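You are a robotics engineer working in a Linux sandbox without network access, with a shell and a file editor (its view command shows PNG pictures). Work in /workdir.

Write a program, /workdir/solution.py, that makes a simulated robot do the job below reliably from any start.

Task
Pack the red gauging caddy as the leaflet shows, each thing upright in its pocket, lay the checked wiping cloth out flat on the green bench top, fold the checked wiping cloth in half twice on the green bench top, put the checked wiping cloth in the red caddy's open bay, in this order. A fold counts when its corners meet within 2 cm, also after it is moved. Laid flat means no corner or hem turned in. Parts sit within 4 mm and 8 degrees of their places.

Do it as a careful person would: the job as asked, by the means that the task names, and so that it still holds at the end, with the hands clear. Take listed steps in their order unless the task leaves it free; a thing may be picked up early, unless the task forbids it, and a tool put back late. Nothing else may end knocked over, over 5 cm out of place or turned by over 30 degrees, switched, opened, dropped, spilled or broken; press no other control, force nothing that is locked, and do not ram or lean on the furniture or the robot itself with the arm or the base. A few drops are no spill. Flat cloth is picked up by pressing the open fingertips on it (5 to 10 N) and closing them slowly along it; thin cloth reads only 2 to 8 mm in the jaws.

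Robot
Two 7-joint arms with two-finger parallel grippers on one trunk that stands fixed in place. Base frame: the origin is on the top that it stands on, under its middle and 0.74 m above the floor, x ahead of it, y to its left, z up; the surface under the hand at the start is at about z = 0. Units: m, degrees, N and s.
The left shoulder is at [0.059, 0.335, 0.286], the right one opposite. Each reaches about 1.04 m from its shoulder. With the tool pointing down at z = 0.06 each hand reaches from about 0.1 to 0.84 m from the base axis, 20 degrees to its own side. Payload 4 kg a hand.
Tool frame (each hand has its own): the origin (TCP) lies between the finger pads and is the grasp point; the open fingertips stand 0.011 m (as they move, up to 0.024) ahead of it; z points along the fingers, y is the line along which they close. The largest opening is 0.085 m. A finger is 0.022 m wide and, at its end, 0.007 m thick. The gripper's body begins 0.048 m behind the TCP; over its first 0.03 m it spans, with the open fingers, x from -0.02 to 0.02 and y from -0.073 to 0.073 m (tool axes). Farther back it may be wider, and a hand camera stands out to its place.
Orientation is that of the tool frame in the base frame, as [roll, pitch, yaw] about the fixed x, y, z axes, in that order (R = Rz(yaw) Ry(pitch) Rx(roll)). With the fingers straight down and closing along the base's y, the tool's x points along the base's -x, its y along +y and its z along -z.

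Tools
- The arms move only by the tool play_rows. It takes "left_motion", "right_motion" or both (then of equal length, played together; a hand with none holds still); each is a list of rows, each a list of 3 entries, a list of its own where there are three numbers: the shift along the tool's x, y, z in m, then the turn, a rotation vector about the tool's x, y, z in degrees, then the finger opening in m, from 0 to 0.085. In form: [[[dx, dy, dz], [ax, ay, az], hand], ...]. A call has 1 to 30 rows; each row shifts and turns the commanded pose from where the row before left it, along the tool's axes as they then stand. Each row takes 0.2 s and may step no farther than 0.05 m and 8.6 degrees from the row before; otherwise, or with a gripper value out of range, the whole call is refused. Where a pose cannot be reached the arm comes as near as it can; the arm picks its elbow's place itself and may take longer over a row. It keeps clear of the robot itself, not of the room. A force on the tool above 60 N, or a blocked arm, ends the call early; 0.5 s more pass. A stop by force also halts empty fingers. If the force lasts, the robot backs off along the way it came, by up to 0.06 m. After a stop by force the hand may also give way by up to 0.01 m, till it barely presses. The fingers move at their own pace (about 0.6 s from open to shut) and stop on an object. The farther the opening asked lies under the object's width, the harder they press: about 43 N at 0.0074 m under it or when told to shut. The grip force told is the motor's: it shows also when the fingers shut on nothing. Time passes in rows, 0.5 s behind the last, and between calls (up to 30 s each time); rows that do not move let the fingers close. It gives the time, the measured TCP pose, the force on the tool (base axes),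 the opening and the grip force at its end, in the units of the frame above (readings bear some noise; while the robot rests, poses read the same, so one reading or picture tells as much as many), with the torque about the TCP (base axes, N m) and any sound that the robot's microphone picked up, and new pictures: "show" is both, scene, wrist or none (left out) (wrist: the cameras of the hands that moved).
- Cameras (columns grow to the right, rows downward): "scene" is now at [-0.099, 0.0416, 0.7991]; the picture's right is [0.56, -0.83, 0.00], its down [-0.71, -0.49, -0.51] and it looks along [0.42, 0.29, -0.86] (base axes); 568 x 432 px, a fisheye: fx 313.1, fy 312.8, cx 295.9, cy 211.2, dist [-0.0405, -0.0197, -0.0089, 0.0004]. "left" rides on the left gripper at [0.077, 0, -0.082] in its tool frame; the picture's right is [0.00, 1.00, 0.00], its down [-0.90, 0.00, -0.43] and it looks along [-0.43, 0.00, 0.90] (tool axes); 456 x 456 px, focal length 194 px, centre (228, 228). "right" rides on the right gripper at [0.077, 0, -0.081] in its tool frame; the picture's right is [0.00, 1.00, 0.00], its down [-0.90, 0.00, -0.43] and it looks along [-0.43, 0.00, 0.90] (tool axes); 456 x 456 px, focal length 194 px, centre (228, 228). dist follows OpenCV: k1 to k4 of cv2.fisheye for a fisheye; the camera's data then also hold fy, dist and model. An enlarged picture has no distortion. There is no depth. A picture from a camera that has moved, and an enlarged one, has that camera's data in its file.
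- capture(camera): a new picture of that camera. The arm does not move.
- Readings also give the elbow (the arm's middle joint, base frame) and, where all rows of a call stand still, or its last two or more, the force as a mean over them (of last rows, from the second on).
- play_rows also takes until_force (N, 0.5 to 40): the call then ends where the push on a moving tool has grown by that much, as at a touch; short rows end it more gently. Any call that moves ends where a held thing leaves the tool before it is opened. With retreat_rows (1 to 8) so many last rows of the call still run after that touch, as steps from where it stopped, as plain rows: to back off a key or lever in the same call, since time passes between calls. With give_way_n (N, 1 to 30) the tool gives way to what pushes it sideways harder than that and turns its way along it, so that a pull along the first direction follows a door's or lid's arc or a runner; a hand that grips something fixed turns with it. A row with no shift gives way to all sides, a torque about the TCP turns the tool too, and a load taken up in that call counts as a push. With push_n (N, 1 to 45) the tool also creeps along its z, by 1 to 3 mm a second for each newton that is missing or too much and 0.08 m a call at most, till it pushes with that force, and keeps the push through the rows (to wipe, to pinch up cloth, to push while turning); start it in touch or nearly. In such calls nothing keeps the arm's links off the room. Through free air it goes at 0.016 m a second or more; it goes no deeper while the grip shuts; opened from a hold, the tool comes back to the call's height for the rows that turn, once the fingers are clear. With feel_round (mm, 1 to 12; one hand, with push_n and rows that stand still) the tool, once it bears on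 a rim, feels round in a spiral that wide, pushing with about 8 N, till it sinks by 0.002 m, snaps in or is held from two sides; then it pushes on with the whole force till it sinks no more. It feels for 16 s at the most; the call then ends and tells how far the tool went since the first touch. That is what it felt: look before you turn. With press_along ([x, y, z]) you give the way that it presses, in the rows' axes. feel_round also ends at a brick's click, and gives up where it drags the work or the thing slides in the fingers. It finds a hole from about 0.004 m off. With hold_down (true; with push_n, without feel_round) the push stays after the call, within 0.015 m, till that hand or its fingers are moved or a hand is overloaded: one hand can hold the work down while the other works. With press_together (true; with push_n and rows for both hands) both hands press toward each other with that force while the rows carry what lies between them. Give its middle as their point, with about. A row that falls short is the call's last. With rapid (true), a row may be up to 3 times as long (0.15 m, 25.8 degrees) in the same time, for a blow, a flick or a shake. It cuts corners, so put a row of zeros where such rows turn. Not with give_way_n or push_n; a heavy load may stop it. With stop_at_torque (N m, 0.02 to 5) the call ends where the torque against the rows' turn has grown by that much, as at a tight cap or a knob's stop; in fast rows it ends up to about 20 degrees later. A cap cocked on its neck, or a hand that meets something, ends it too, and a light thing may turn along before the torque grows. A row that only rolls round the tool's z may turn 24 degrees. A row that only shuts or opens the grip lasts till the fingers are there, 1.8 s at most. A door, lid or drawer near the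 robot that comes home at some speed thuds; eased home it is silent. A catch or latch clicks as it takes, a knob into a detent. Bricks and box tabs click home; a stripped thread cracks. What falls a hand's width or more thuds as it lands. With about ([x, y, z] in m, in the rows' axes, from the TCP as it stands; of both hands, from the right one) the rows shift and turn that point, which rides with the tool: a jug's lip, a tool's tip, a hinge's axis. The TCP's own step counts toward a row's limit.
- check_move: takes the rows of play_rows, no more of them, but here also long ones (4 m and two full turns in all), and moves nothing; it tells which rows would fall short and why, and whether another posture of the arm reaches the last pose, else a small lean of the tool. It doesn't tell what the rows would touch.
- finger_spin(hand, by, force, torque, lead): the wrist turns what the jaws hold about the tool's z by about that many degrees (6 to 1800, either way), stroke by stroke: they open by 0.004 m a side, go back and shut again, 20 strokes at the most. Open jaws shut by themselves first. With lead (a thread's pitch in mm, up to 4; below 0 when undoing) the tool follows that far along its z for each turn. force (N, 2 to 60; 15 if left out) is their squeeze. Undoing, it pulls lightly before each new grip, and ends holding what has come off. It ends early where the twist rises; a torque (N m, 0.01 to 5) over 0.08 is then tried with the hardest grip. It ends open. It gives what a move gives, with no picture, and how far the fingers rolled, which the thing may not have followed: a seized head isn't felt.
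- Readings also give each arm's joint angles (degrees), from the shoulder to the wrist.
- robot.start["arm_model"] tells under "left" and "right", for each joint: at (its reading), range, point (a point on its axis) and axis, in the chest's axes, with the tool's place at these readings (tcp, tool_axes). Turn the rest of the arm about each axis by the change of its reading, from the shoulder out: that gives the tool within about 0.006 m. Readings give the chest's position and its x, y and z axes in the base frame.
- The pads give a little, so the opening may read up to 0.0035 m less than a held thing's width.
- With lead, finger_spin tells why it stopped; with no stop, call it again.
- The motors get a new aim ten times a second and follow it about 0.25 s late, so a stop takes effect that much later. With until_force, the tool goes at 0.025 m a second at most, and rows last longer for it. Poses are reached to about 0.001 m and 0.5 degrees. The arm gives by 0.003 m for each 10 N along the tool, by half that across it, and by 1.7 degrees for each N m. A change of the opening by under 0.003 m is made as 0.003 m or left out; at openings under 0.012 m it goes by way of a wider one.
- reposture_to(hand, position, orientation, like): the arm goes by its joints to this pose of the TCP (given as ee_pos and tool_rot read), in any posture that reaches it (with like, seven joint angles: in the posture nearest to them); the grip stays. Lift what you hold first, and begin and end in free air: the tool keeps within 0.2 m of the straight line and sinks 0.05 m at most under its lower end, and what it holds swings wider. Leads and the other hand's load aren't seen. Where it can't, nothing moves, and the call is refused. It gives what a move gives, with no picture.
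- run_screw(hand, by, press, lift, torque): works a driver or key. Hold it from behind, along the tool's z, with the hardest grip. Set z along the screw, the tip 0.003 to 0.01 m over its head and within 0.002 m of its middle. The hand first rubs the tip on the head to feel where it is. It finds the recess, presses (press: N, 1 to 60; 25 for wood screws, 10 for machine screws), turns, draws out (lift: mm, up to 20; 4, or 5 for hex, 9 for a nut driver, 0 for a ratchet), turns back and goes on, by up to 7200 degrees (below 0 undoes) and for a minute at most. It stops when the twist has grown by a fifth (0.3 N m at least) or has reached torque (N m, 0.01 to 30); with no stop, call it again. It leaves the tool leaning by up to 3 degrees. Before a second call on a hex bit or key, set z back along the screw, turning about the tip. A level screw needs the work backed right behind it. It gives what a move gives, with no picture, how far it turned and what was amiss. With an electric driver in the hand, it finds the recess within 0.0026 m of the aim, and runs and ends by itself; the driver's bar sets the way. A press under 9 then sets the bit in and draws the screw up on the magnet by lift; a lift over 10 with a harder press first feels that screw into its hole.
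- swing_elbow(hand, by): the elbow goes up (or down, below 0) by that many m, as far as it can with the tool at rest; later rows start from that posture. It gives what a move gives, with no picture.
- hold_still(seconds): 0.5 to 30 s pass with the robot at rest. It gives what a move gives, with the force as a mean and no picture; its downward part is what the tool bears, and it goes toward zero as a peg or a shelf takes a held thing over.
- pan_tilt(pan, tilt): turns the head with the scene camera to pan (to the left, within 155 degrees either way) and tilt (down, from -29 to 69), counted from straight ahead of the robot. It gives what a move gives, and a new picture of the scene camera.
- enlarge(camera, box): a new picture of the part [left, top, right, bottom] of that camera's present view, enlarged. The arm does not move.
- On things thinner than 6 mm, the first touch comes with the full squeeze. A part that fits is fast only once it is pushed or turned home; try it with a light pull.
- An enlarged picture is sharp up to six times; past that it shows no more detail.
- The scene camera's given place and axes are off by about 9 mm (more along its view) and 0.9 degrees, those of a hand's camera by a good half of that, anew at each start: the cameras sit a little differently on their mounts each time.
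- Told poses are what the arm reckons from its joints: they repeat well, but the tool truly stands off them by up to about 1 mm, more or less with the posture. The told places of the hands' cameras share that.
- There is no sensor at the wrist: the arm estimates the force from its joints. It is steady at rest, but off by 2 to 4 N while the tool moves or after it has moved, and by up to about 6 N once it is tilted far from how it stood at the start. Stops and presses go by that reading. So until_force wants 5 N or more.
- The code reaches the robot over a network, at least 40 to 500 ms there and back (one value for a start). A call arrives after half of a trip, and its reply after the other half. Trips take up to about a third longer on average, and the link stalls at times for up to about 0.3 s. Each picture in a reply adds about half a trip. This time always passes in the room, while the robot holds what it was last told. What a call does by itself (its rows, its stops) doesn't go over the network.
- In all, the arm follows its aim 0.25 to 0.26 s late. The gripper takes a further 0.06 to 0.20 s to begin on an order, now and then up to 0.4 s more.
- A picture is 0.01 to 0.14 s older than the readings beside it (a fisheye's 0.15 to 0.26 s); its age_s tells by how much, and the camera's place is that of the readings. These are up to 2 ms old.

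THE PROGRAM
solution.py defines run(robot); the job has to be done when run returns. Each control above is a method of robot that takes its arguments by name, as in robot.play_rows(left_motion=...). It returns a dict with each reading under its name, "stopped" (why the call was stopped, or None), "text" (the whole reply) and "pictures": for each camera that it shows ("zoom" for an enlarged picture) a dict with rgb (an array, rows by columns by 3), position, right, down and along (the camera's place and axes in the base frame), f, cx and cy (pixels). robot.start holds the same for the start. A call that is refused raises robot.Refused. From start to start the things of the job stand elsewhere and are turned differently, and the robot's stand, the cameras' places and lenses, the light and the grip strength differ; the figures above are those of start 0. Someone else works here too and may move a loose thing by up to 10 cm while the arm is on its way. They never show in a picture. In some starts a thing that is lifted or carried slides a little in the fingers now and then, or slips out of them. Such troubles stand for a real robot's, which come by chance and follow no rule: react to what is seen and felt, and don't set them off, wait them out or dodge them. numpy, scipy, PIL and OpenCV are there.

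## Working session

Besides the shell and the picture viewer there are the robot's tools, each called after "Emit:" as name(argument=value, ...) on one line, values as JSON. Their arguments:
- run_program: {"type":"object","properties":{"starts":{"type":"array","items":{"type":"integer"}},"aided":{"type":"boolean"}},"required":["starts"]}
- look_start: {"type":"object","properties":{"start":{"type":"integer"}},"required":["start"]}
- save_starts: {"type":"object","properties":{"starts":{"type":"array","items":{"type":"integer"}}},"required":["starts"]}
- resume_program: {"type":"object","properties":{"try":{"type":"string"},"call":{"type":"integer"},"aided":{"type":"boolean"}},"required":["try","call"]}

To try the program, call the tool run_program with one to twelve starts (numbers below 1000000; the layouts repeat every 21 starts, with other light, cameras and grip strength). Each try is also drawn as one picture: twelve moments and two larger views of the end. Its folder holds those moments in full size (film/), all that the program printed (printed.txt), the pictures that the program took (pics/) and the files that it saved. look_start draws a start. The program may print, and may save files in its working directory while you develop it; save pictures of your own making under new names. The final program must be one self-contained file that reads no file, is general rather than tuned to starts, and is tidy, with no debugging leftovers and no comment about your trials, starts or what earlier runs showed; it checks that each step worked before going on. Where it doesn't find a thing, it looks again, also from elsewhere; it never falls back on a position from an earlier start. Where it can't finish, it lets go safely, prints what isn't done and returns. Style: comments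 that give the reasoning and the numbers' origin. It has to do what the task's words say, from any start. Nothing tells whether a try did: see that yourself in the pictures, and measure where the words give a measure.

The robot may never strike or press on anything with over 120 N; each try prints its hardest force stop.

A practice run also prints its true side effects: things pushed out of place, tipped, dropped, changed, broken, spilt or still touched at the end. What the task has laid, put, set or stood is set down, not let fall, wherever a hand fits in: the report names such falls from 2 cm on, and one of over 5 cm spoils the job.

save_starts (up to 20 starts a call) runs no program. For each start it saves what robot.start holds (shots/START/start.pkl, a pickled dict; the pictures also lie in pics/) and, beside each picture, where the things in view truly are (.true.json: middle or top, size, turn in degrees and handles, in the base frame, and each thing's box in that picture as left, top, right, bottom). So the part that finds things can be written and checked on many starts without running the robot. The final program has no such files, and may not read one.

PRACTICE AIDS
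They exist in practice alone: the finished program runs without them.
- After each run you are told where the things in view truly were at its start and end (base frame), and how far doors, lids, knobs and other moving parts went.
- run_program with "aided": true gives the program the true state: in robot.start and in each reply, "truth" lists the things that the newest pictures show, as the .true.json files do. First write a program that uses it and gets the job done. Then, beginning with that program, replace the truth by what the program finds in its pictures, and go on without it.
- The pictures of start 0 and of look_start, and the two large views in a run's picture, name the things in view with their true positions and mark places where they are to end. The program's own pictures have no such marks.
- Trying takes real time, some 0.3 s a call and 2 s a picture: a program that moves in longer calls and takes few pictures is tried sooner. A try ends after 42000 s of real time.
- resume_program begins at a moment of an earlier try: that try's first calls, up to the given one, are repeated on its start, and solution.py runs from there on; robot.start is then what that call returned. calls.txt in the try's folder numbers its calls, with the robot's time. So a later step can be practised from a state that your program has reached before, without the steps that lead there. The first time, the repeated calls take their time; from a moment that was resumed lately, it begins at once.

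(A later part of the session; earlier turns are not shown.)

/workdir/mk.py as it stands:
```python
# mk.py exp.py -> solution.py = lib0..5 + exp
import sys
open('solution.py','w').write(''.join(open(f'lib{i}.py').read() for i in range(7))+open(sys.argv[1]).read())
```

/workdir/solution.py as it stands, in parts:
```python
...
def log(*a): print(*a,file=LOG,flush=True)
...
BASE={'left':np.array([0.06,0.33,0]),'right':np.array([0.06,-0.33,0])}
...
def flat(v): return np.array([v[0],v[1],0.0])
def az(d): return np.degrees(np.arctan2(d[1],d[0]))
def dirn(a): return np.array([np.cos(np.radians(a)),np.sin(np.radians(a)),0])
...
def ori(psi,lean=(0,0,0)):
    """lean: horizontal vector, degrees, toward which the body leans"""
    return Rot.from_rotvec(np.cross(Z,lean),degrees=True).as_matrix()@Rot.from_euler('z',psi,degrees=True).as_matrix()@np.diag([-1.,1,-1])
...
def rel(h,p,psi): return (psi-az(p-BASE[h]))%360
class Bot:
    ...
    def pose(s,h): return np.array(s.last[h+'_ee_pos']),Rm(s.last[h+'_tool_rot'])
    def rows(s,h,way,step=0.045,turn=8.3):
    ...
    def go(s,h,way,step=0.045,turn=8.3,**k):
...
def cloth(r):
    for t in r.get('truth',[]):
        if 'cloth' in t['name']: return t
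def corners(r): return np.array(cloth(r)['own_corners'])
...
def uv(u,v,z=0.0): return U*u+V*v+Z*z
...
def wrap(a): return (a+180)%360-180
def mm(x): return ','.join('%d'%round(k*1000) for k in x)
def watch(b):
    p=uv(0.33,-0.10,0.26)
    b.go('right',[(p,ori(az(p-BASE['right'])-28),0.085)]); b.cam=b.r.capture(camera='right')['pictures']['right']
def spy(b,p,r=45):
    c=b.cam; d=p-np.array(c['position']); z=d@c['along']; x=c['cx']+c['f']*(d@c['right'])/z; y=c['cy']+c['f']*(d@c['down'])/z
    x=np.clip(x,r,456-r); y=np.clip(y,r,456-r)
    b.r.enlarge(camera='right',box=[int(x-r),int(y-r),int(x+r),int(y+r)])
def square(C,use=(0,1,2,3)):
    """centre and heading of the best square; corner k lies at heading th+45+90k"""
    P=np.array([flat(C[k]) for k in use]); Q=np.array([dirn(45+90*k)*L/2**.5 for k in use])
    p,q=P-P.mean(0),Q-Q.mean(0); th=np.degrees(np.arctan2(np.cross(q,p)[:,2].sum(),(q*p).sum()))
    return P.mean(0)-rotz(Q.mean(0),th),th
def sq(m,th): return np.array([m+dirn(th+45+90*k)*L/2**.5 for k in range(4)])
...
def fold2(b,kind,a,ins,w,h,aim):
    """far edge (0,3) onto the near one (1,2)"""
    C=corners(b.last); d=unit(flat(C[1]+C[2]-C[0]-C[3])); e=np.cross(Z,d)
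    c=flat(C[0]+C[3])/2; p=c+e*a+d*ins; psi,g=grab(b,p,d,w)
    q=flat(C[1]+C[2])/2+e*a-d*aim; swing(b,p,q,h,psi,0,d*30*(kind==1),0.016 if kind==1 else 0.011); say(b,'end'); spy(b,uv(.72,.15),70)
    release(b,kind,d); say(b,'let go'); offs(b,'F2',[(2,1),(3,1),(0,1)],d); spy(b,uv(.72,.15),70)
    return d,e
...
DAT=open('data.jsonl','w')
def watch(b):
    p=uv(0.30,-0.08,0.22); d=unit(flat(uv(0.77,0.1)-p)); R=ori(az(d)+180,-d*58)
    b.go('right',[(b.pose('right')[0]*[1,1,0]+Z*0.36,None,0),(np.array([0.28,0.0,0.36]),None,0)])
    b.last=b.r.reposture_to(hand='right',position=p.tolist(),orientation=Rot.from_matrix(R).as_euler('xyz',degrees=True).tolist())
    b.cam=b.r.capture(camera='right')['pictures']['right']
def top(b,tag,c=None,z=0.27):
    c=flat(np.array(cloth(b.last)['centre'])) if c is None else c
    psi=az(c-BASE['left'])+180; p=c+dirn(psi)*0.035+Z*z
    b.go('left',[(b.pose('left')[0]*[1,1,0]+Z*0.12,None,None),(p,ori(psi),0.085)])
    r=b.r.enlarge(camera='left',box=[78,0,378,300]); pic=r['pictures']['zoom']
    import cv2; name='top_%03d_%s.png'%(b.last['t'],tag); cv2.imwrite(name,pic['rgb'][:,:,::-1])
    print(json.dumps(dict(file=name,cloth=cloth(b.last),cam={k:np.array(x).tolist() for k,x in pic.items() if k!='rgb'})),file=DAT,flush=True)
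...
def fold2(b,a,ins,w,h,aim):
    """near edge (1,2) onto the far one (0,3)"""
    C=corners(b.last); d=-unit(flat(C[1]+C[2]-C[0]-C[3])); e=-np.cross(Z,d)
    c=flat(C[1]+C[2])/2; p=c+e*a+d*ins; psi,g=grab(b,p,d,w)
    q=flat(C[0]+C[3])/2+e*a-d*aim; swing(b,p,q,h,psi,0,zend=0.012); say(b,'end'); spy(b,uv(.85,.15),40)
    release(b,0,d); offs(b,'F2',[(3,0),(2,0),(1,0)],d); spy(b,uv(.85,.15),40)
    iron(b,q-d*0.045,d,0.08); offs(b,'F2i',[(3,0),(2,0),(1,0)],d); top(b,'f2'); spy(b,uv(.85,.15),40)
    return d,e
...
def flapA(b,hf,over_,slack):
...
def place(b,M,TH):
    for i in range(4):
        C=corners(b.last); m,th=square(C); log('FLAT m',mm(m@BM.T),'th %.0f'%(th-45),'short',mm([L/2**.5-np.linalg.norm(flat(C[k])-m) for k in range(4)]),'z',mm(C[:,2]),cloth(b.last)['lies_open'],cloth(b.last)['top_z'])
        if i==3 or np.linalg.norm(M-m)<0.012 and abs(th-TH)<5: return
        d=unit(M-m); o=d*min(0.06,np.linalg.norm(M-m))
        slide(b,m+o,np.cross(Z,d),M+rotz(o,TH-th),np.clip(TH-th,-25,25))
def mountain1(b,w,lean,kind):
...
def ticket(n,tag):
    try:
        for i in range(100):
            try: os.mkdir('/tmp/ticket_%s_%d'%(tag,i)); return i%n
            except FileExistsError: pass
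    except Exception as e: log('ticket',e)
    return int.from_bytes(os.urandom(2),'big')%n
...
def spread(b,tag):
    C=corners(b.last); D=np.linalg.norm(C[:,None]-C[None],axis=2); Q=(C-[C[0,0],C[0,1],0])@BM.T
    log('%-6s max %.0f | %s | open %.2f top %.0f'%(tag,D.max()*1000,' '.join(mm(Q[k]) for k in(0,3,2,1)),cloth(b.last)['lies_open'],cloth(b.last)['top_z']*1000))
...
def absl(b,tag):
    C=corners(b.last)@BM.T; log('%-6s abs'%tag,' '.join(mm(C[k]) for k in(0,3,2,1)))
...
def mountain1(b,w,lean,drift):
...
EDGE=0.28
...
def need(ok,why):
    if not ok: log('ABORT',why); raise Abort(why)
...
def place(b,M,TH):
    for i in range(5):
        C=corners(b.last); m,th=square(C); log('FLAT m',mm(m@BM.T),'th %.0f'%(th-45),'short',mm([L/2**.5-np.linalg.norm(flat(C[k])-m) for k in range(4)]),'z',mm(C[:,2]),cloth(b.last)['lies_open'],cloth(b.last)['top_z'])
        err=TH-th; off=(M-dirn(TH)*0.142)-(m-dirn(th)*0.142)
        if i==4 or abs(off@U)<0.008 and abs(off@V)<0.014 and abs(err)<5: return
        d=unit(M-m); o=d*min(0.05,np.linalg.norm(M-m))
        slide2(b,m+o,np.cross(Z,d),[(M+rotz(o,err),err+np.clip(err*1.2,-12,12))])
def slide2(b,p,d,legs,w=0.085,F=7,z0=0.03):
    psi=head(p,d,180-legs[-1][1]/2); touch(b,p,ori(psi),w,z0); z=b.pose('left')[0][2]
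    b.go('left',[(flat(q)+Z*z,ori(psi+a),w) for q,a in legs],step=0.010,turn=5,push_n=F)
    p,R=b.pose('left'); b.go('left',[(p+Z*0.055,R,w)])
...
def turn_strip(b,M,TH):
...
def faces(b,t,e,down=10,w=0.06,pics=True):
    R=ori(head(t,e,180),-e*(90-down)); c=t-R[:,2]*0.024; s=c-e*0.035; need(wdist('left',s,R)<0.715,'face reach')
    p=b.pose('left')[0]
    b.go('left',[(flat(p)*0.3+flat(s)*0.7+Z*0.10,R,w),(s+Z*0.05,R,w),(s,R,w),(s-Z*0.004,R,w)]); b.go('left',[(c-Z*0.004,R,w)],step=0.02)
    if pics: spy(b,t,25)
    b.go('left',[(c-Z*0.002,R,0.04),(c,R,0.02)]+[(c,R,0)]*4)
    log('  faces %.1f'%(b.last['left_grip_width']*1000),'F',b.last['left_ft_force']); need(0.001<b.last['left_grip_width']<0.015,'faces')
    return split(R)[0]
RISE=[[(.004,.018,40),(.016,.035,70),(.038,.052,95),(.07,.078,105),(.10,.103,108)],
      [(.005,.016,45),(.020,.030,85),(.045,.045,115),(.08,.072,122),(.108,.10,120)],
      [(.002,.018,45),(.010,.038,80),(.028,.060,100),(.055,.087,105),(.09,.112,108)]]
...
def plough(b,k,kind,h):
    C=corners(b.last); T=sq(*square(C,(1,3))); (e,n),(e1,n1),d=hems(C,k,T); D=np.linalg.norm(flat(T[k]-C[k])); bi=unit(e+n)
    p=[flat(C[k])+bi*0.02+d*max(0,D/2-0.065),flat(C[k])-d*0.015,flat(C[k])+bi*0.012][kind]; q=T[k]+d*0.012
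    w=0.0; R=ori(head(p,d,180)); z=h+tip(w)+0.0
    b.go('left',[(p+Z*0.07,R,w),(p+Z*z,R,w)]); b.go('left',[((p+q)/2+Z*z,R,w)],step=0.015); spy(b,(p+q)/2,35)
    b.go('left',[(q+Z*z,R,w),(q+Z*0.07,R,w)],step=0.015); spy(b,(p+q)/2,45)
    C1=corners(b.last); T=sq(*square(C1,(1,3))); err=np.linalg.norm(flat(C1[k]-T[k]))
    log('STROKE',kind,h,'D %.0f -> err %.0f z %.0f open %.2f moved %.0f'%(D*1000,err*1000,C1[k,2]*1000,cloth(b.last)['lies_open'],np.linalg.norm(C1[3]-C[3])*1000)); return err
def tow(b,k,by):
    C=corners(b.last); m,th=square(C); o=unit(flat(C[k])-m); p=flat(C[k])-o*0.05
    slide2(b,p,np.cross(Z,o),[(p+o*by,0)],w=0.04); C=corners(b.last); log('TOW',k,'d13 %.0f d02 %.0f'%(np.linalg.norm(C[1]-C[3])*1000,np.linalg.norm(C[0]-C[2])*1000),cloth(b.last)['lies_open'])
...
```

View /tmp/a.png

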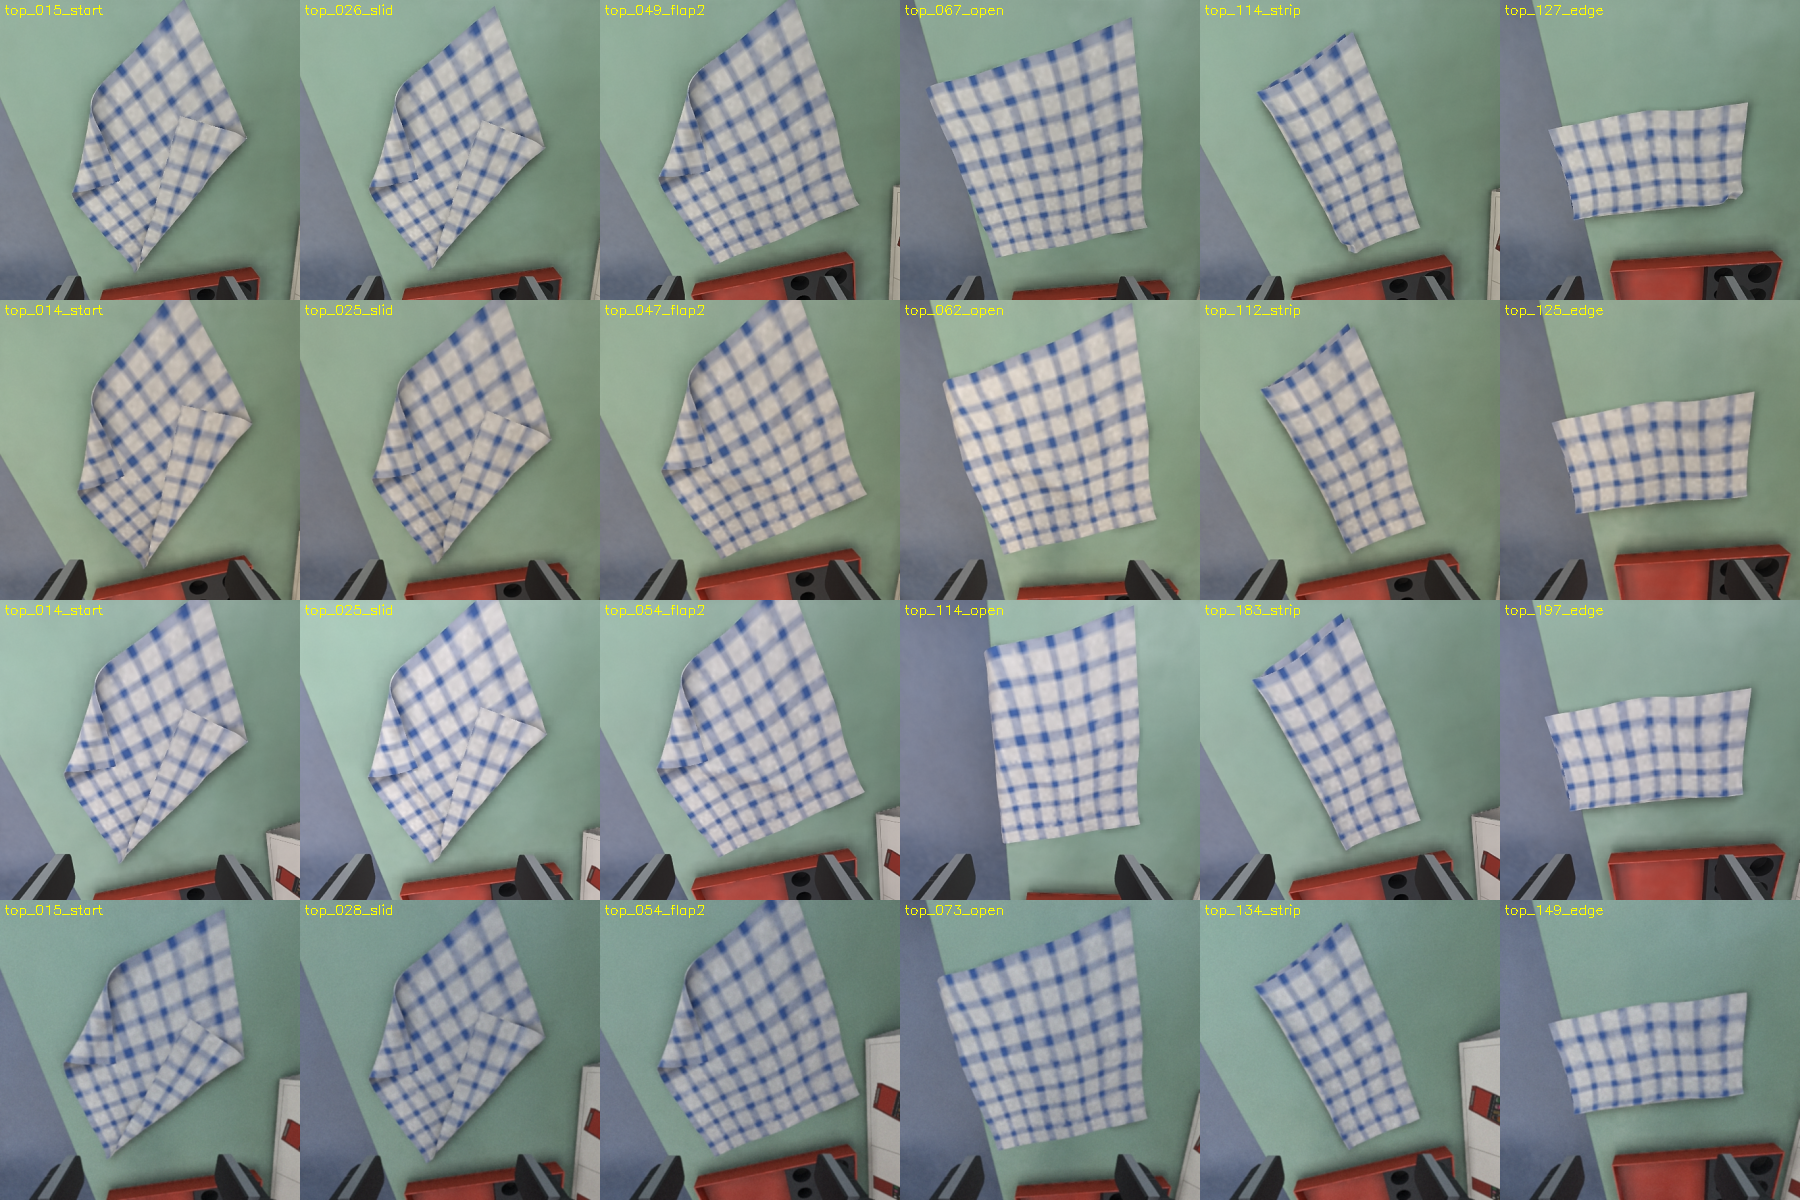

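```bash
cd /workdir; cat > e14.py <<'E'
def stow5(b,e,d,off,over=0.032):
    C=corners(b.last); need(np.linalg.norm(C[:,None]-C[None],axis=2).max()<0.07,'fold 2'); m=flat(C.mean(0))+d*0.080-e*0.078
    turn=wrap(az(V)-az(-d)); a=turn+np.clip(turn,-3,3); u0=0.73
    M=uv(u0,EDGE+over-0.08); slide2(b,m,e,[(uv(u0,0.15),a),(M,a)],z0=0.05); spread(b,'slid')
    uc=corners(b.last).mean(0)@U; ug=uc-0.075+off
    t=uv(ug,EDGE+0.005,0.004); psi=faces(b,t,-V,w=0.065,pics=False); spread(b,'held')
    def at(p,psi,lean): R=ori(psi,lean); return (p-R[:,2]*0.024,R,0)
    b.go('left',[at(flat(t)-V*x+Z*z,psi,V*(90-min(p,95))) for x,z,p in RISE[2]+[(0.125,0.15,95),(0.135,0.195,90)]],step=0.015); spread(b,'hang'); spy(b,uv(u0,.15,.13),60)
    v=0.146-off; psi=135; g=over-0.005; ue=0.535-g; H=0.16-g
    b.go('left',[at(uv(.62,v,.20),psi,U*5),at(uv(.50,v,.20),psi,U*12),at(uv(.395,v,.185),psi,U*18)],step=0.025); spread(b,'over')
    P=[(.39,H+.01),(.398,H-.012),(.43,H-.04),(.47,.05),(ue,.016)]
    b.go('left',[at(uv(u,v,z),psi,U*(20-6*i/(len(P)-1))) for i,(u,z) in enumerate(P)],step=0.012); spread(b,'down')
    p,R=b.pose('left'); q=p+Z*0.004-U*0.006; b.go('left',[(p,R,0.025),(q,R,0.04),(q,R,0.04),(q+Z*0.03,R,0.04),(q+Z*0.08,R,0.04)],step=0.012)
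    spread(b,'BAY'); absl(b,'BAY'); log('outline',[mm(np.array(c)@BM.T) for c in cloth(b.last)['corners']])
    top(b,'bay',uv(0.50,0.146),0.22)
def pre(b,kind,h):
    watch(b); b.Rspy=b.pose('right')[1]; top(b,'start')
    C=corners(b.last); m,th=square(C,(1,3)); err=45+20-th
    slide2(b,m,flat(C[3]-C[1]),[(uv(0.79,0.095),err+np.clip(err*0.4,-6,6))]); top(b,'slid')
    flapA(b,0.65,0.03,0.006)
    for i in range(3):
        C=corners(b.last); m,th=square(C,(1,3))
        if sq(m,th)[0]@V>EDGE+0.015: slide2(b,m-V*0.04,U,[(uv(0.79,0.09)-V*0.04,0)]); top(b,'back')
        err=plough(b,0,kind if i==0 else 1,h if i==0 else 0.0055); top(b,'stroked')
        if err<0.025 and corners(b.last)[0,2]<0.02: break
    tow(b,1,0.025); top(b,'towed')
    place(b,uv(0.645,0.072)); need(cloth(b.last)['lies_open']>0.9,'not flat'); top(b,'flat')
    R=ori(235,-dirn(55)*40); b.last=b.r.reposture_to(hand='right',position=uv(0.45,0.02,0.22).tolist(),orientation=Rot.from_matrix(R).as_euler('xyz',degrees=True).tolist(),like=[65,40,25,85,-30,35,13]); log('POST',b.last['right_joint angles'])
    mountain1(b,0.038)
CAM=np.array([0.077,0,-0.082]); ALONG=np.array([-0.43,0,0.903])
def keep(b,h,tag,box=None):
    import cv2
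    r=b.r.enlarge(camera=h,box=box) if box else b.r.capture(camera=h); pic=r['pictures']['zoom' if box else h]
    name='k_%s.png'%tag; cv2.imwrite(name,pic['rgb'][:,:,::-1])
    print(json.dumps(dict(file=name,hand=h,pose=[np.array(x).tolist() for x in b.pose(h)] if h!='scene' else None,truth=r.get('truth'),cam={k:np.array(x).tolist() for k,x in pic.items() if k!='rgb'})),file=DAT,flush=True)
def tryway(b,h,way,tag):
    g=dict(b.g); rows=b.rows(h,way,step=1,turn=60); b.g=g; r=b.r.check_move(**{h+'_motion':rows}); log('CHECK',tag,{k:x for k,x in r.items() if k not in('truth','pictures')})
    return not r.get(h+' hand would fall short')
def collect(b):
    T=[t for t in b.last['truth'] if 'foot_top_z' in t and t['size'][0]<0.1]
    b.go('right',[(b.pose('right')[0]*[1,1,0]+Z*0.38,None,None),(np.array([0.28,-0.28,0.40]),ori(190),None)])
    b.go('left',[(np.array([0.30,0.72,0.30]),ori(235),None)])
    b.last=b.r.pan_tilt(pan=20,tilt=69); keep(b,'scene','scene')
    for i,box in enumerate([[150,120,350,320],[250,120,450,320],[200,180,380,360]]): keep(b,'scene','scene%d'%i,box)
    T=[t for t in b.last['truth'] if 'foot_top_z' in t and t['size'][0]<0.1]
    c=uv(0.455,-0.02,0.036)
    for h in('left','right'):
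        phi=az(c-BASE[h])
        for i,(dp,ln) in enumerate([(180,-12),(90,-10),(270,-10),(225,-25)] if h=='right' else [(180,20),(90,15),(270,10),(225,30)]):
            R=ori(phi+dp,dirn(phi)*ln); p=c-R@(CAM+ALONG*0.29)
            way=[(p,R,0.085)]
            if i==0 and h=='right': way=[(np.array([0.25,0.05,0.40]),ori(240),0.085)]+way
            if tryway(b,h,way,'%s%d'%(h,i)): b.go(h,way); keep(b,h,'cal_%s%d'%(h,i),[128,128,328,328]); keep(b,h,'wide_%s%d'%(h,i)); log(b.last[h+'_joint angles'],b.pose(h)[0])
        if h=='left': b.go('left',[(np.array([0.40,0.50,0.30]),ori(215),None),(np.array([0.30,0.72,0.30]),ori(235),None)])
    b.go('right',[(np.array([0.22,0.12,0.32]),ori(250),0.085)])
    for j,t in enumerate(T):
        c=flat(t['centre']); top_=t['foot_top_z'][1]; phi=az(c-BASE['right'])
        for i,psi in enumerate([t['yaw']+90,t['yaw'],t['yaw']+180] if 'tape' in t['name'] else [phi+150,phi+250]):
            if not 25<rel('right',c,psi)<335: continue
            R=ori(psi); p=c+Z*max(0.17,top_+0.07)
            if c@V<-0.075 and c@U>0.17: p=c+Z*0.30
            way=[(b.pose('right')[0]*[1,1,0]+Z*0.30,None,None),(flat(p)+Z*0.30,R,0.085),(p,R,0.085)]
            if tryway(b,'right',way,t['name']):
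                b.go('right',way); k=b.r.capture(camera='right')['pictures']['right']; d=c+Z*top_/2-k['position']; x=k['cx']+k['f']*(d@k['right'])/(d@k['along']); y=k['cy']+k['f']*(d@k['down'])/(d@k['along'])
                keep(b,'right','t%d_%d'%(j,i),[int(x-50),int(y-50),int(x+50),int(y+50)]); keep(b,'right','w%d_%d'%(j,i))
def run(robot):
    global L
    L=0.316
    b=Bot(robot); v=ticket(12,'e14')
    if v>=9: log('VAR collect'); return collect(b)
    off=[0.02,0.03,0.04][v%3]; kind,h=[(0,0.0055),(0,0.008),(1,0.008)][v//3]
    log('VAR off',off,'stroke',kind,h)
    try:
        pre(b,kind,h); top(b,'strip')
        turn_strip(b,uv(0.735,EDGE+0.034-0.158),135); top(b,'edge')
        e,d=fold2(b,1,0.06,15,side=0.003); top(b,'f2'); stow5(b,e,d,off)
    except Abort: top(b,'abort')
E
python mk.py e14.py; python -c "import ast;ast.parse(open('solution.py').read())"
```

```text
(no output)
```

Emit:
run_program(starts=[0,1,2,4,5,6,7,8,9,12,14,16], aided=true)

```text
start 0: the program ran to its end; ended at 197 s after 92 calls; force stops 0; side effects: none; picture: runs/022_start0/film.png
truly, at the start (base frame, m): dip bottle middle [0.298, 0.128, 0.048], turned -137.0 degrees; dip bottle middle [0.243, 0.079, 0.048], turned -117.0 degrees; dip tape middle [0.052, 0.214, 0.032], turned -108.0 degrees; water paste tub middle [0.218, -0.088, 0.026], turned 87.0 degrees; fuel paste tub middle [0.141, 0.153, 0.029], turned -145.0 degrees; dip weight middle [0.173, 0.233, 0.044], turned -79.0 degrees; safety torch middle [0.194, 0.035, 0.048], turned 150.0 degrees; cased thermometer middle [0.117, -0.018, 0.072], turned -135.0 degrees; checked wiping cloth middle [0.543, 0.629, 0.004], its own corners [[0.499, 0.669, 0.002], [0.331, 0.567, 0.014], [0.634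, 0.62, 0.002], [0.751, 0.679, 0.001]], 69% lying open; green bench top top [0.403, 0.304, 0.0], turned -135.0 degrees; red caddy's open bay top [0.218, 0.425, 0.004], turned -135.0 degrees; leaflet middle [0.519, 0.106, 0.133], turned -142.0 degrees; gauging caddy middle [0.269, 0.375, 0.019], turned -135.0 degrees
truly, at the end (base frame, m): dip bottle middle [0.298, 0.128, 0.048], turned -137.0 degrees; dip bottle middle [0.243, 0.079, 0.048], turned -117.0 degrees; dip tape middle [0.052, 0.214, 0.032], turned -108.0 degrees; water paste tub middle [0.218, -0.088, 0.026], turned 87.0 degrees; fuel paste tub middle [0.141, 0.153, 0.029], turned -145.0 degrees; dip weight middle [0.173, 0.233, 0.044], turned -79.0 degrees; safety torch middle [0.194, 0.035, 0.048], turned 150.0 degrees; cased thermometer middle [0.117, -0.018, 0.072], turned -135.0 degrees; checked wiping cloth middle [0.24, 0.414, 0.022], its own corners [[0.327, 0.445, 0.021], [0.308, 0.462, 0.005], [0.33, 0.43, 0.006], [0.332, 0.441, 0.012]], 18% lying open; green bench top top [0.403, 0.304, 0.0], turned -135.0 degrees; red caddy's open bay top [0.218, 0.425, 0.004], turned -135.0 degrees; gauging caddy middle [0.269, 0.375, 0.019], turned -135.0 degrees; leaflet middle [0.519, 0.106, 0.133], turned -142.0 degrees

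start 1: the program ran to its end; ended at 211 s after 92 calls; force stops 0; side effects: none; picture: runs/022_start1/film.png
truly, at the start (base frame, m): dip bottle middle [0.311, 0.118, 0.048], turned -59.0 degrees; dip bottle middle [0.179, -0.044, 0.048], turned -111.0 degrees; dip tape middle [0.153, 0.183, 0.032], turned 154.0 degrees; water paste tub middle [0.243, 0.081, 0.026], turned 42.0 degrees; fuel paste tub middle [0.04, 0.237, 0.029], turned -153.0 degrees; dip weight middle [0.225, 0.148, 0.044], turned -175.0 degrees; safety torch middle [0.179, 0.099, 0.048], turned 155.0 degrees; cased thermometer middle [0.117, -0.018, 0.072], turned -135.0 degrees; checked wiping cloth middle [0.512, 0.63, 0.004], its own corners [[0.464, 0.663, 0.002], [0.312, 0.537, 0.014], [0.604, 0.635, 0.002], [0.711, 0.711, 0.001]], 69% lying open; green bench top top [0.403, 0.304, 0.0], turned -135.0 degrees; red caddy's open bay top [0.218, 0.425, 0.004], turned -135.0 degrees; leaflet middle [0.533, 0.13, 0.133], turned -134.0 degrees; gauging caddy middle [0.269, 0.375, 0.019], turned -135.0 degrees
truly, at the end (base frame, m): dip bottle middle [0.311, 0.118, 0.048], turned -59.0 degrees; dip bottle middle [0.179, -0.044, 0.048], turned -111.0 degrees; dip tape middle [0.153, 0.183, 0.032], turned 154.0 degrees; water paste tub middle [0.243, 0.081, 0.026], turned 42.0 degrees; fuel paste tub middle [0.04, 0.237, 0.029], turned -153.0 degrees; dip weight middle [0.225, 0.148, 0.044], turned -175.0 degrees; safety torch middle [0.179, 0.099, 0.048], turned 155.0 degrees; cased thermometer middle [0.117, -0.018, 0.072], turned -135.0 degrees; checked wiping cloth middle [0.229, 0.43, 0.016], its own corners [[0.329, 0.432, 0.014], [0.283, 0.468, 0.005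], [0.317, 0.456, 0.005], [0.334, 0.431, 0.005]], 24% lying open; green bench top top [0.403, 0.304, 0.0], turned -135.0 degrees; red caddy's open bay top [0.218, 0.425, 0.004], turned -135.0 degrees; gauging caddy middle [0.269, 0.375, 0.019], turned -135.0 degrees; leaflet middle [0.533, 0.13, 0.133], turned -134.0 degrees

start 2: the program ran to its end; ended at 116 s after 113 calls; force stops 0; side effects: none; picture: runs/022_start2/film.png
truly, at the start (base frame, m): dip bottle middle [0.305, 0.135, 0.048], turned -130.0 degrees; dip bottle middle [0.101, 0.233, 0.048], turned -79.0 degrees; dip tape middle [0.121, 0.073, 0.032], turned 85.0 degrees; water paste tub middle [0.2, 0.139, 0.026], turned 61.0 degrees; fuel paste tub middle [0.194, 0.004, 0.029], turned -86.0 degrees; dip weight middle [0.23, 0.082, 0.044], turned 33.0 degrees; safety torch middle [0.261, -0.026, 0.048], turned 18.0 degrees; cased thermometer middle [0.117, -0.018, 0.072], turned -135.0 degrees; checked wiping cloth middle [0.519, 0.596, 0.004], its own corners [[0.47, 0.629, 0.002], [0.317, 0.506, 0.014], [0.61, 0.599, 0.002], [0.719, 0.673, 0.001]], 69% lying open; green bench top top [0.403, 0.304, 0.0], turned -135.0 degrees; red caddy's open bay top [0.218, 0.425, 0.004], turned -135.0 degrees; leaflet middle [0.489, 0.114, 0.133], turned -136.0 degrees; gauging caddy middle [0.269, 0.375, 0.019], turned -135.0 degrees
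truly, at the end (base frame, m): dip bottle middle [0.305, 0.135, 0.048], turned -130.0 degrees; dip bottle middle [0.101, 0.233, 0.048], turned -79.0 degrees; dip tape middle [0.121, 0.073, 0.032], turned 85.0 degrees; water paste tub middle [0.2, 0.139, 0.026], turned 61.0 degrees; fuel paste tub middle [0.194, 0.004, 0.029], turned -86.0 degrees; dip weight middle [0.23, 0.082, 0.044], turned 33.0 degrees; safety torch middle [0.261, -0.026, 0.048], turned 18.0 degrees; cased thermometer middle [0.117, -0.018, 0.072], turned -135.0 degrees; checked wiping cloth middle [0.519, 0.596, 0.004], its own corners [[0.47, 0.629, 0.002], [0.317, 0.506, 0.014], [0.61, 0.599, 0.002], [0.719, 0.673, 0.001]], 69% lying open; green bench top top [0.403, 0.304, 0.0], turned -135.0 degrees; red caddy's open bay top [0.218, 0.425, 0.004], turned -135.0 degrees; leaflet middle [0.489, 0.114, 0.133], turned -136.0 degrees; gauging caddy middle [0.269, 0.375, 0.019], turned -135.0 degrees

start 4: the program ran to its end; ended at 195 s after 92 calls; force stops 0; side effects: none; picture: runs/022_start4/film.png
truly, at the start (base frame, m): dip bottle middle [0.115, 0.092, 0.048], turned 76.0 degrees; dip bottle middle [0.188, 0.162, 0.048], turned 27.0 degrees; dip tape middle [-0.004, 0.152, 0.032], turned -93.0 degrees; water paste tub middle [0.192, -0.087, 0.026], turned 45.0 degrees; fuel paste tub middle [0.182, 0.045, 0.029], turned -81.0 degrees; dip weight middle [0.28, 0.075, 0.044], turned 96.0 degrees; safety torch middle [0.114, 0.245, 0.048], turned 115.0 degrees; cased thermometer middle [0.117, -0.018, 0.072], turned -135.0 degrees; checked wiping cloth middle [0.536, 0.587, 0.004], its own corners [[0.488, 0.621, 0.002], [0.333, 0.5, 0.014], [0.628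, 0.589, 0.002], [0.737, 0.661, 0.001]], 70% lying open; green bench top top [0.403, 0.304, 0.0], turned -135.0 degrees; red caddy's open bay top [0.218, 0.425, 0.004], turned -135.0 degrees; leaflet middle [0.548, 0.133, 0.133], turned -139.0 degrees; gauging caddy middle [0.269, 0.375, 0.019], turned -135.0 degrees
truly, at the end (base frame, m): dip bottle middle [0.115, 0.092, 0.048], turned 76.0 degrees; dip bottle middle [0.188, 0.162, 0.048], turned 27.0 degrees; dip tape middle [-0.004, 0.152, 0.032], turned -93.0 degrees; water paste tub middle [0.192, -0.087, 0.026], turned 45.0 degrees; fuel paste tub middle [0.182, 0.045, 0.029], turned -81.0 degrees; dip weight middle [0.28, 0.075, 0.044], turned 96.0 degrees; safety torch middle [0.114, 0.245, 0.048], turned 115.0 degrees; cased thermometer middle [0.117, -0.018, 0.072], turned -135.0 degrees; checked wiping cloth middle [0.239, 0.414, 0.018], its own corners [[0.324, 0.439, 0.011], [0.329, 0.432, 0.005], [0.341, 0.439, 0.006], [0.334, 0.436, 0.008]], 19% lying open; green bench top top [0.403, 0.304, 0.0], turned -135.0 degrees; red caddy's open bay top [0.218, 0.425, 0.004], turned -135.0 degrees; gauging caddy middle [0.269, 0.375, 0.019], turned -135.0 degrees; leaflet middle [0.548, 0.133, 0.133], turned -139.0 degrees

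start 5: the program ran to its end; ended at 242 s after 105 calls; force stops 0; side effects: none; picture: runs/022_start5/film.png
truly, at the start (base frame, m): dip bottle middle [0.047, 0.226, 0.048], turned 64.0 degrees; dip bottle middle [0.147, 0.234, 0.048], turned -48.0 degrees; dip tape middle [0.094, 0.08, 0.032], turned 100.0 degrees; water paste tub middle [0.1, 0.177, 0.026], turned -28.0 degrees; fuel paste tub middle [0.273, 0.131, 0.029], turned 75.0 degrees; dip weight middle [0.194, 0.18, 0.044], turned -113.0 degrees; safety torch middle [0.227, 0.012, 0.048], turned -49.0 degrees; cased thermometer middle [0.117, -0.018, 0.072], turned -135.0 degrees; checked wiping cloth middle [0.508, 0.621, 0.004], its own corners [[0.455, 0.645, 0.002], [0.327, 0.494, 0.014], [0.597, 0.643, 0.002], [0.69, 0.735, 0.001]], 69% lying open; green bench top top [0.403, 0.304, 0.0], turned -135.0 degrees; red caddy's open bay top [0.218, 0.425, 0.004], turned -135.0 degrees; leaflet middle [0.581, 0.189, 0.133], turned -135.0 degrees; gauging caddy middle [0.269, 0.375, 0.019], turned -135.0 degrees
truly, at the end (base frame, m): dip bottle middle [0.047, 0.226, 0.048], turned 64.0 degrees; dip bottle middle [0.147, 0.234, 0.048], turned -48.0 degrees; dip tape middle [0.094, 0.08, 0.032], turned 100.0 degrees; water paste tub middle [0.1, 0.177, 0.026], turned -28.0 degrees; fuel paste tub middle [0.273, 0.131, 0.029], turned 75.0 degrees; dip weight middle [0.194, 0.18, 0.044], turned -113.0 degrees; safety torch middle [0.227, 0.012, 0.048], turned -49.0 degrees; cased thermometer middle [0.117, -0.018, 0.072], turned -135.0 degrees; checked wiping cloth middle [0.229, 0.427, 0.013], its own corners [[0.33, 0.432, 0.01], [0.327, 0.435, 0.005], [0.338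, 0.433, 0.007], [0.337, 0.432, 0.009]], 25% lying open; green bench top top [0.403, 0.304, 0.0], turned -135.0 degrees; red caddy's open bay top [0.218, 0.425, 0.004], turned -135.0 degrees; gauging caddy middle [0.269, 0.375, 0.019], turned -135.0 degrees; leaflet middle [0.581, 0.189, 0.133], turned -135.0 degrees

start 6: the program ran to its end; ended at 190 s after 92 calls; force stops 0; side effects: none; picture: runs/022_start6/film.png
truly, at the start (base frame, m): dip bottle middle [0.204, 0.124, 0.048], turned 69.0 degrees; dip bottle middle [0.159, 0.046, 0.048], turned 145.0 degrees; dip tape middle [0.285, 0.028, 0.032], turned -54.0 degrees; water paste tub middle [0.351, -0.095, 0.026], turned 108.0 degrees; fuel paste tub middle [0.225, 0.205, 0.029], turned 98.0 degrees; dip weight middle [0.274, 0.163, 0.044], turned 10.0 degrees; safety torch middle [0.1, 0.141, 0.048], turned 146.0 degrees; cased thermometer middle [0.117, -0.018, 0.072], turned -135.0 degrees; checked wiping cloth middle [0.489, 0.629, 0.004], its own corners [[0.451, 0.673, 0.002], [0.271, 0.594, 0.014], [0.578, 0.61, 0.002], [0.702, 0.651, 0.001]], 69% lying open; green bench top top [0.403, 0.304, 0.0], turned -135.0 degrees; red caddy's open bay top [0.218, 0.425, 0.004], turned -135.0 degrees; leaflet middle [0.533, 0.155, 0.133], turned -134.0 degrees; gauging caddy middle [0.269, 0.375, 0.019], turned -135.0 degrees
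truly, at the end (base frame, m): dip bottle middle [0.204, 0.124, 0.048], turned 69.0 degrees; dip bottle middle [0.159, 0.046, 0.048], turned 145.0 degrees; dip tape middle [0.285, 0.028, 0.032], turned -54.0 degrees; fuel paste tub middle [0.225, 0.205, 0.029], turned 98.0 degrees; dip weight middle [0.274, 0.163, 0.044], turned 10.0 degrees; safety torch middle [0.1, 0.141, 0.048], turned 146.0 degrees; cased thermometer middle [0.117, -0.018, 0.072], turned -135.0 degrees; checked wiping cloth middle [0.233, 0.432, 0.012], its own corners [[0.326, 0.434, 0.02], [0.271, 0.447, 0.006], [0.351, 0.427, 0.007], [0.327, 0.436, 0.018]], 28% lying open; green bench top top [0.403, 0.304, 0.0], turned -135.0 degrees; red caddy's open bay top [0.218, 0.425, 0.004], turned -135.0 degrees; gauging caddy middle [0.269, 0.375, 0.019], turned -135.0 degrees; leaflet middle [0.533, 0.155, 0.133], turned -134.0 degrees

start 7: the program ran to its end; ended at 222 s after 92 calls; force stops 0; side effects: none; picture: runs/022_start7/film.png
truly, at the start (base frame, m): dip bottle middle [0.259, -0.035, 0.048], turned -109.0 degrees; dip bottle middle [0.255, 0.146, 0.048], turned -64.0 degrees; dip tape middle [0.148, 0.112, 0.032], turned 62.0 degrees; water paste tub middle [0.146, 0.254, 0.026], turned 67.0 degrees; fuel paste tub middle [0.168, -0.101, 0.029], turned 146.0 degrees; dip weight middle [0.194, 0.207, 0.044], turned -14.0 degrees; safety torch middle [0.089, 0.192, 0.048], turned 79.0 degrees; cased thermometer middle [0.117, -0.018, 0.072], turned -135.0 degrees; checked wiping cloth middle [0.55, 0.611, 0.004], its own corners [[0.509, 0.653, 0.002], [0.335, 0.559, 0.014], [0.64, 0.598, 0.002], [0.76, 0.651, 0.001]], 70% lying open; green bench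 top top [0.403, 0.304, 0.0], turned -135.0 degrees; red caddy's open bay top [0.218, 0.425, 0.004], turned -135.0 degrees; leaflet middle [0.484, 0.115, 0.133], turned -130.0 degrees; gauging caddy middle [0.269, 0.375, 0.019], turned -135.0 degrees
truly, at the end (base frame, m): dip bottle middle [0.259, -0.035, 0.048], turned -109.0 degrees; dip bottle middle [0.255, 0.146, 0.048], turned -64.0 degrees; dip tape middle [0.148, 0.112, 0.032], turned 62.0 degrees; water paste tub middle [0.146, 0.254, 0.026], turned 67.0 degrees; fuel paste tub middle [0.168, -0.101, 0.029], turned 146.0 degrees; dip weight middle [0.194, 0.207, 0.044], turned -14.0 degrees; safety torch middle [0.089, 0.192, 0.048], turned 79.0 degrees; cased thermometer middle [0.117, -0.018, 0.072], turned -135.0 degrees; checked wiping cloth middle [0.235, 0.428, 0.015], its own corners [[0.329, 0.433, 0.012], [0.329, 0.43, 0.005], [0.342, 0.431, 0.007], [0.341, 0.434, 0.008]], 25% lying open; green bench top top [0.403, 0.304, 0.0], turned -135.0 degrees; red caddy's open bay top [0.218, 0.425, 0.004], turned -135.0 degrees; gauging caddy middle [0.269, 0.375, 0.019], turned -135.0 degrees; leaflet middle [0.484, 0.115, 0.133], turned -130.0 degrees

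start 8: the program ran to its end; ended at 203 s after 92 calls; force stops 0; side effects: none; picture: runs/022_start8/film.png
truly, at the start (base frame, m): dip bottle middle [0.221, -0.088, 0.048], turned 107.0 degrees; dip bottle middle [0.236, 0.177, 0.048], turned -45.0 degrees; dip tape middle [0.093, 0.098, 0.032], turned -76.0 degrees; water paste tub middle [0.053, 0.197, 0.026], turned 164.0 degrees; fuel paste tub middle [0.167, 0.083, 0.029], turned 156.0 degrees; dip weight middle [0.187, 0.143, 0.044], turned -135.0 degrees; safety torch middle [0.299, 0.118, 0.048], turned 141.0 degrees; cased thermometer middle [0.117, -0.018, 0.072], turned -135.0 degrees; checked wiping cloth middle [0.547, 0.611, 0.004], its own corners [[0.497, 0.641, 0.002], [0.351, 0.508, 0.014], [0.639, 0.62, 0.002], [0.742, 0.7, 0.001]], 70% lying open; green bench top top [0.403, 0.304, 0.0], turned -135.0 degrees; red caddy's open bay top [0.218, 0.425, 0.004], turned -135.0 degrees; leaflet middle [0.462, 0.079, 0.133], turned -138.0 degrees; gauging caddy middle [0.269, 0.375, 0.019], turned -135.0 degrees
truly, at the end (base frame, m): dip bottle middle [0.221, -0.088, 0.048], turned 107.0 degrees; dip bottle middle [0.236, 0.177, 0.048], turned -45.0 degrees; dip tape middle [0.093, 0.098, 0.032], turned -76.0 degrees; water paste tub middle [0.053, 0.197, 0.026], turned 164.0 degrees; fuel paste tub middle [0.167, 0.083, 0.029], turned 156.0 degrees; dip weight middle [0.187, 0.143, 0.044], turned -135.0 degrees; safety torch middle [0.299, 0.118, 0.048], turned 141.0 degrees; cased thermometer middle [0.117, -0.018, 0.072], turned -135.0 degrees; checked wiping cloth middle [0.227, 0.425, 0.01], its own corners [[0.321, 0.437, 0.011], [0.333, 0.436, 0.005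], [0.342, 0.433, 0.014], [0.331, 0.438, 0.01]], 27% lying open; green bench top top [0.403, 0.304, 0.0], turned -135.0 degrees; red caddy's open bay top [0.218, 0.425, 0.004], turned -135.0 degrees; leaflet middle [0.462, 0.079, 0.133], turned -138.0 degrees; gauging caddy middle [0.269, 0.375, 0.019], turned -135.0 degrees

start 9: the program ran to its end; ended at 196 s after 92 calls; force stops 0; side effects: none; picture: runs/022_start9/film.png
truly, at the start (base frame, m): dip bottle middle [0.007, 0.202, 0.048], turned -155.0 degrees; dip bottle middle [0.208, -0.056, 0.048], turned -107.0 degrees; dip tape middle [0.125, 0.231, 0.032], turned -72.0 degrees; water paste tub middle [0.319, 0.081, 0.026], turned 177.0 degrees; fuel paste tub middle [0.17, 0.057, 0.029], turned 134.0 degrees; dip weight middle [0.199, 0.149, 0.044], turned -12.0 degrees; safety torch middle [0.236, 0.208, 0.048], turned -141.0 degrees; cased thermometer middle [0.117, -0.018, 0.072], turned -135.0 degrees; checked wiping cloth middle [0.549, 0.588, 0.004], its own corners [[0.504, 0.626, 0.002], [0.34, 0.516, 0.014], [0.641, 0.584, 0.002], [0.755, 0.648, 0.001]], 69% lying open; green bench top top [0.403, 0.304, 0.0], turned -135.0 degrees; leaflet middle [0.598, 0.18, 0.133], turned -131.0 degrees; gauging caddy middle [0.269, 0.375, 0.019], turned -135.0 degrees
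truly, at the end (base frame, m): dip bottle middle [0.007, 0.202, 0.048], turned -155.0 degrees; dip bottle middle [0.208, -0.056, 0.048], turned -107.0 degrees; dip tape middle [0.125, 0.231, 0.032], turned -72.0 degrees; water paste tub middle [0.319, 0.081, 0.026], turned 177.0 degrees; fuel paste tub middle [0.17, 0.057, 0.029], turned 134.0 degrees; dip weight middle [0.199, 0.149, 0.044], turned -12.0 degrees; safety torch middle [0.236, 0.208, 0.048], turned -141.0 degrees; cased thermometer middle [0.117, -0.018, 0.072], turned -135.0 degrees; checked wiping cloth middle [0.231, 0.421, 0.014], its own corners [[0.321, 0.438, 0.016], [0.322, 0.439, 0.005], [0.337, 0.444, 0.005], [0.331, 0.445, 0.018]], 23% lying open; green bench top top [0.403, 0.304, 0.0], turned -135.0 degrees; red caddy's open bay top [0.218, 0.425, 0.004], turned -135.0 degrees; gauging caddy middle [0.269, 0.375, 0.019], turned -135.0 degrees; leaflet middle [0.598, 0.18, 0.133], turned -131.0 degrees

start 12: the program ran to its end; ended at 159 s after 113 calls; force stops 0; side effects: none; picture: runs/022_start12/film.png
truly, at the start (base frame, m): dip bottle middle [0.404, -0.063, 0.048], turned 123.0 degrees; dip bottle middle [0.175, 0.047, 0.048], turned -69.0 degrees; dip tape middle [0.319, 0.089, 0.032], turned -109.0 degrees; water paste tub middle [0.264, -0.077, 0.026], turned 173.0 degrees; fuel paste tub middle [0.094, 0.24, 0.029], turned -76.0 degrees; dip weight middle [0.136, 0.152, 0.044], turned -63.0 degrees; safety torch middle [0.227, 0.179, 0.048], turned 124.0 degrees; cased thermometer middle [0.117, -0.018, 0.072], turned -135.0 degrees; checked wiping cloth middle [0.521, 0.656, 0.004], its own corners [[0.482, 0.7, 0.002], [0.303, 0.618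, 0.014], [0.61, 0.639, 0.002], [0.733, 0.682, 0.001]], 69% lying open; green bench top top [0.403, 0.304, 0.0], turned -135.0 degrees; red caddy's open bay top [0.218, 0.425, 0.004], turned -135.0 degrees; leaflet middle [0.553, 0.225, 0.133], turned -133.0 degrees; gauging caddy middle [0.269, 0.375, 0.019], turned -135.0 degrees
truly, at the end (base frame, m): dip bottle middle [0.404, -0.063, 0.048], turned 123.0 degrees; dip bottle middle [0.175, 0.047, 0.048], turned -69.0 degrees; dip tape middle [0.319, 0.089, 0.032], turned -109.0 degrees; water paste tub middle [0.264, -0.077, 0.026], turned 173.0 degrees; fuel paste tub middle [0.094, 0.24, 0.029], turned -76.0 degrees; dip weight middle [0.136, 0.152, 0.044], turned -63.0 degrees; safety torch middle [0.227, 0.179, 0.048], turned 124.0 degrees; cased thermometer middle [0.117, -0.018, 0.072], turned -135.0 degrees; checked wiping cloth middle [0.521, 0.656, 0.004], its own corners [[0.482, 0.7, 0.002], [0.303, 0.618, 0.014], [0.61, 0.639, 0.002], [0.733, 0.682, 0.001]], 69% lying open; green bench top top [0.403, 0.304, 0.0], turned -135.0 degrees; red caddy's open bay top [0.218, 0.425, 0.004], turned -135.0 degrees; gauging caddy middle [0.269, 0.375, 0.019], turned -135.0 degrees

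start 14: the program ran to its end; ended at 100 s after 109 calls; force stops 0; side effects: none; picture: runs/022_start14/film.png
truly, at the start (base frame, m): dip bottle middle [0.239, 0.181, 0.048], turned -25.0 degrees; dip bottle middle [0.107, 0.249, 0.048], turned -29.0 degrees; dip tape middle [0.019, 0.093, 0.032], turned -107.0 degrees; water paste tub middle [0.205, 0.087, 0.026], turned -116.0 degrees; fuel paste tub middle [0.031, 0.182, 0.029], turned -144.0 degrees; dip weight middle [0.282, 0.131, 0.044], turned -162.0 degrees; safety torch middle [0.266, -0.054, 0.048], turned 46.0 degrees; cased thermometer middle [0.117, -0.018, 0.072], turned -135.0 degrees; checked wiping cloth middle [0.525, 0.646, 0.004], its own corners [[0.478, 0.68, 0.002], [0.321, 0.561, 0.014], [0.617, 0.647, 0.002], [0.727, 0.718, 0.001]], 69% lying open; green bench top top [0.403, 0.304, 0.0], turned -135.0 degrees; red caddy's open bay top [0.218, 0.425, 0.004], turned -135.0 degrees; leaflet middle [0.593, 0.222, 0.133], turned -128.0 degrees; gauging caddy middle [0.269, 0.375, 0.019], turned -135.0 degrees
truly, at the end (base frame, m): dip bottle middle [0.239, 0.181, 0.048], turned -25.0 degrees; dip bottle middle [0.107, 0.249, 0.048], turned -29.0 degrees; dip tape middle [0.019, 0.093, 0.032], turned -107.0 degrees; water paste tub middle [0.205, 0.087, 0.026], turned -116.0 degrees; fuel paste tub middle [0.031, 0.182, 0.029], turned -144.0 degrees; dip weight middle [0.282, 0.131, 0.044], turned -162.0 degrees; safety torch middle [0.266, -0.054, 0.048], turned 46.0 degrees; cased thermometer middle [0.117, -0.018, 0.072], turned -135.0 degrees; checked wiping cloth middle [0.525, 0.646, 0.004], its own corners [[0.478, 0.68, 0.002], [0.321, 0.561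, 0.014], [0.617, 0.647, 0.002], [0.727, 0.718, 0.001]], 69% lying open; green bench top top [0.403, 0.304, 0.0], turned -135.0 degrees; red caddy's open bay top [0.218, 0.425, 0.004], turned -135.0 degrees; gauging caddy middle [0.269, 0.375, 0.019], turned -135.0 degrees

start 16: the program ran to its end; ended at 242 s after 105 calls; force stops 0; side effects: none; picture: runs/022_start16/film.png
truly, at the start (base frame, m): dip bottle middle [0.032, 0.205, 0.048], turned -151.0 degrees; dip bottle middle [0.232, -0.05, 0.048], turned 80.0 degrees; dip tape middle [0.14, 0.284, 0.032], turned 1.0 degrees; water paste tub middle [0.085, 0.143, 0.026], turned -55.0 degrees; fuel paste tub middle [0.266, 0.14, 0.029], turned -77.0 degrees; dip weight middle [0.294, 0.071, 0.044], turned -30.0 degrees; safety torch middle [0.217, -0.158, 0.048], turned -101.0 degrees; cased thermometer middle [0.117, -0.018, 0.072], turned -135.0 degrees; checked wiping cloth middle [0.501, 0.638, 0.004], its own corners [[0.462, 0.682, 0.002], [0.283, 0.6, 0.014], [0.59, 0.621, 0.002], [0.714, 0.664, 0.001]], 69% lying open; green bench top top [0.403, 0.304, 0.0], turned -135.0 degrees; red caddy's open bay top [0.218, 0.425, 0.004], turned -135.0 degrees; leaflet middle [0.572, 0.194, 0.133], turned -123.0 degrees; gauging caddy middle [0.269, 0.375, 0.019], turned -135.0 degrees
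truly, at the end (base frame, m): dip bottle middle [0.032, 0.205, 0.048], turned -151.0 degrees; dip bottle middle [0.232, -0.05, 0.048], turned 80.0 degrees; dip tape middle [0.14, 0.284, 0.032], turned 1.0 degrees; water paste tub middle [0.085, 0.143, 0.026], turned -55.0 degrees; fuel paste tub middle [0.266, 0.14, 0.029], turned -77.0 degrees; dip weight middle [0.294, 0.071, 0.044], turned -30.0 degrees; safety torch middle [0.217, -0.158, 0.048], turned -101.0 degrees; cased thermometer middle [0.117, -0.018, 0.072], turned -135.0 degrees; checked wiping cloth middle [0.235, 0.416, 0.015], its own corners [[0.332, 0.434, 0.014], [0.325, 0.435, 0.005], [0.335, 0.431, 0.007], [0.333, 0.432, 0.009]], 20% lying open; green bench top top [0.403, 0.304, 0.0], turned -135.0 degrees; red caddy's open bay top [0.218, 0.425, 0.004], turned -135.0 degrees; gauging caddy middle [0.269, 0.375, 0.019], turned -135.0 degrees; leaflet middle [0.572, 0.194, 0.133], turned -123.0 degrees
```

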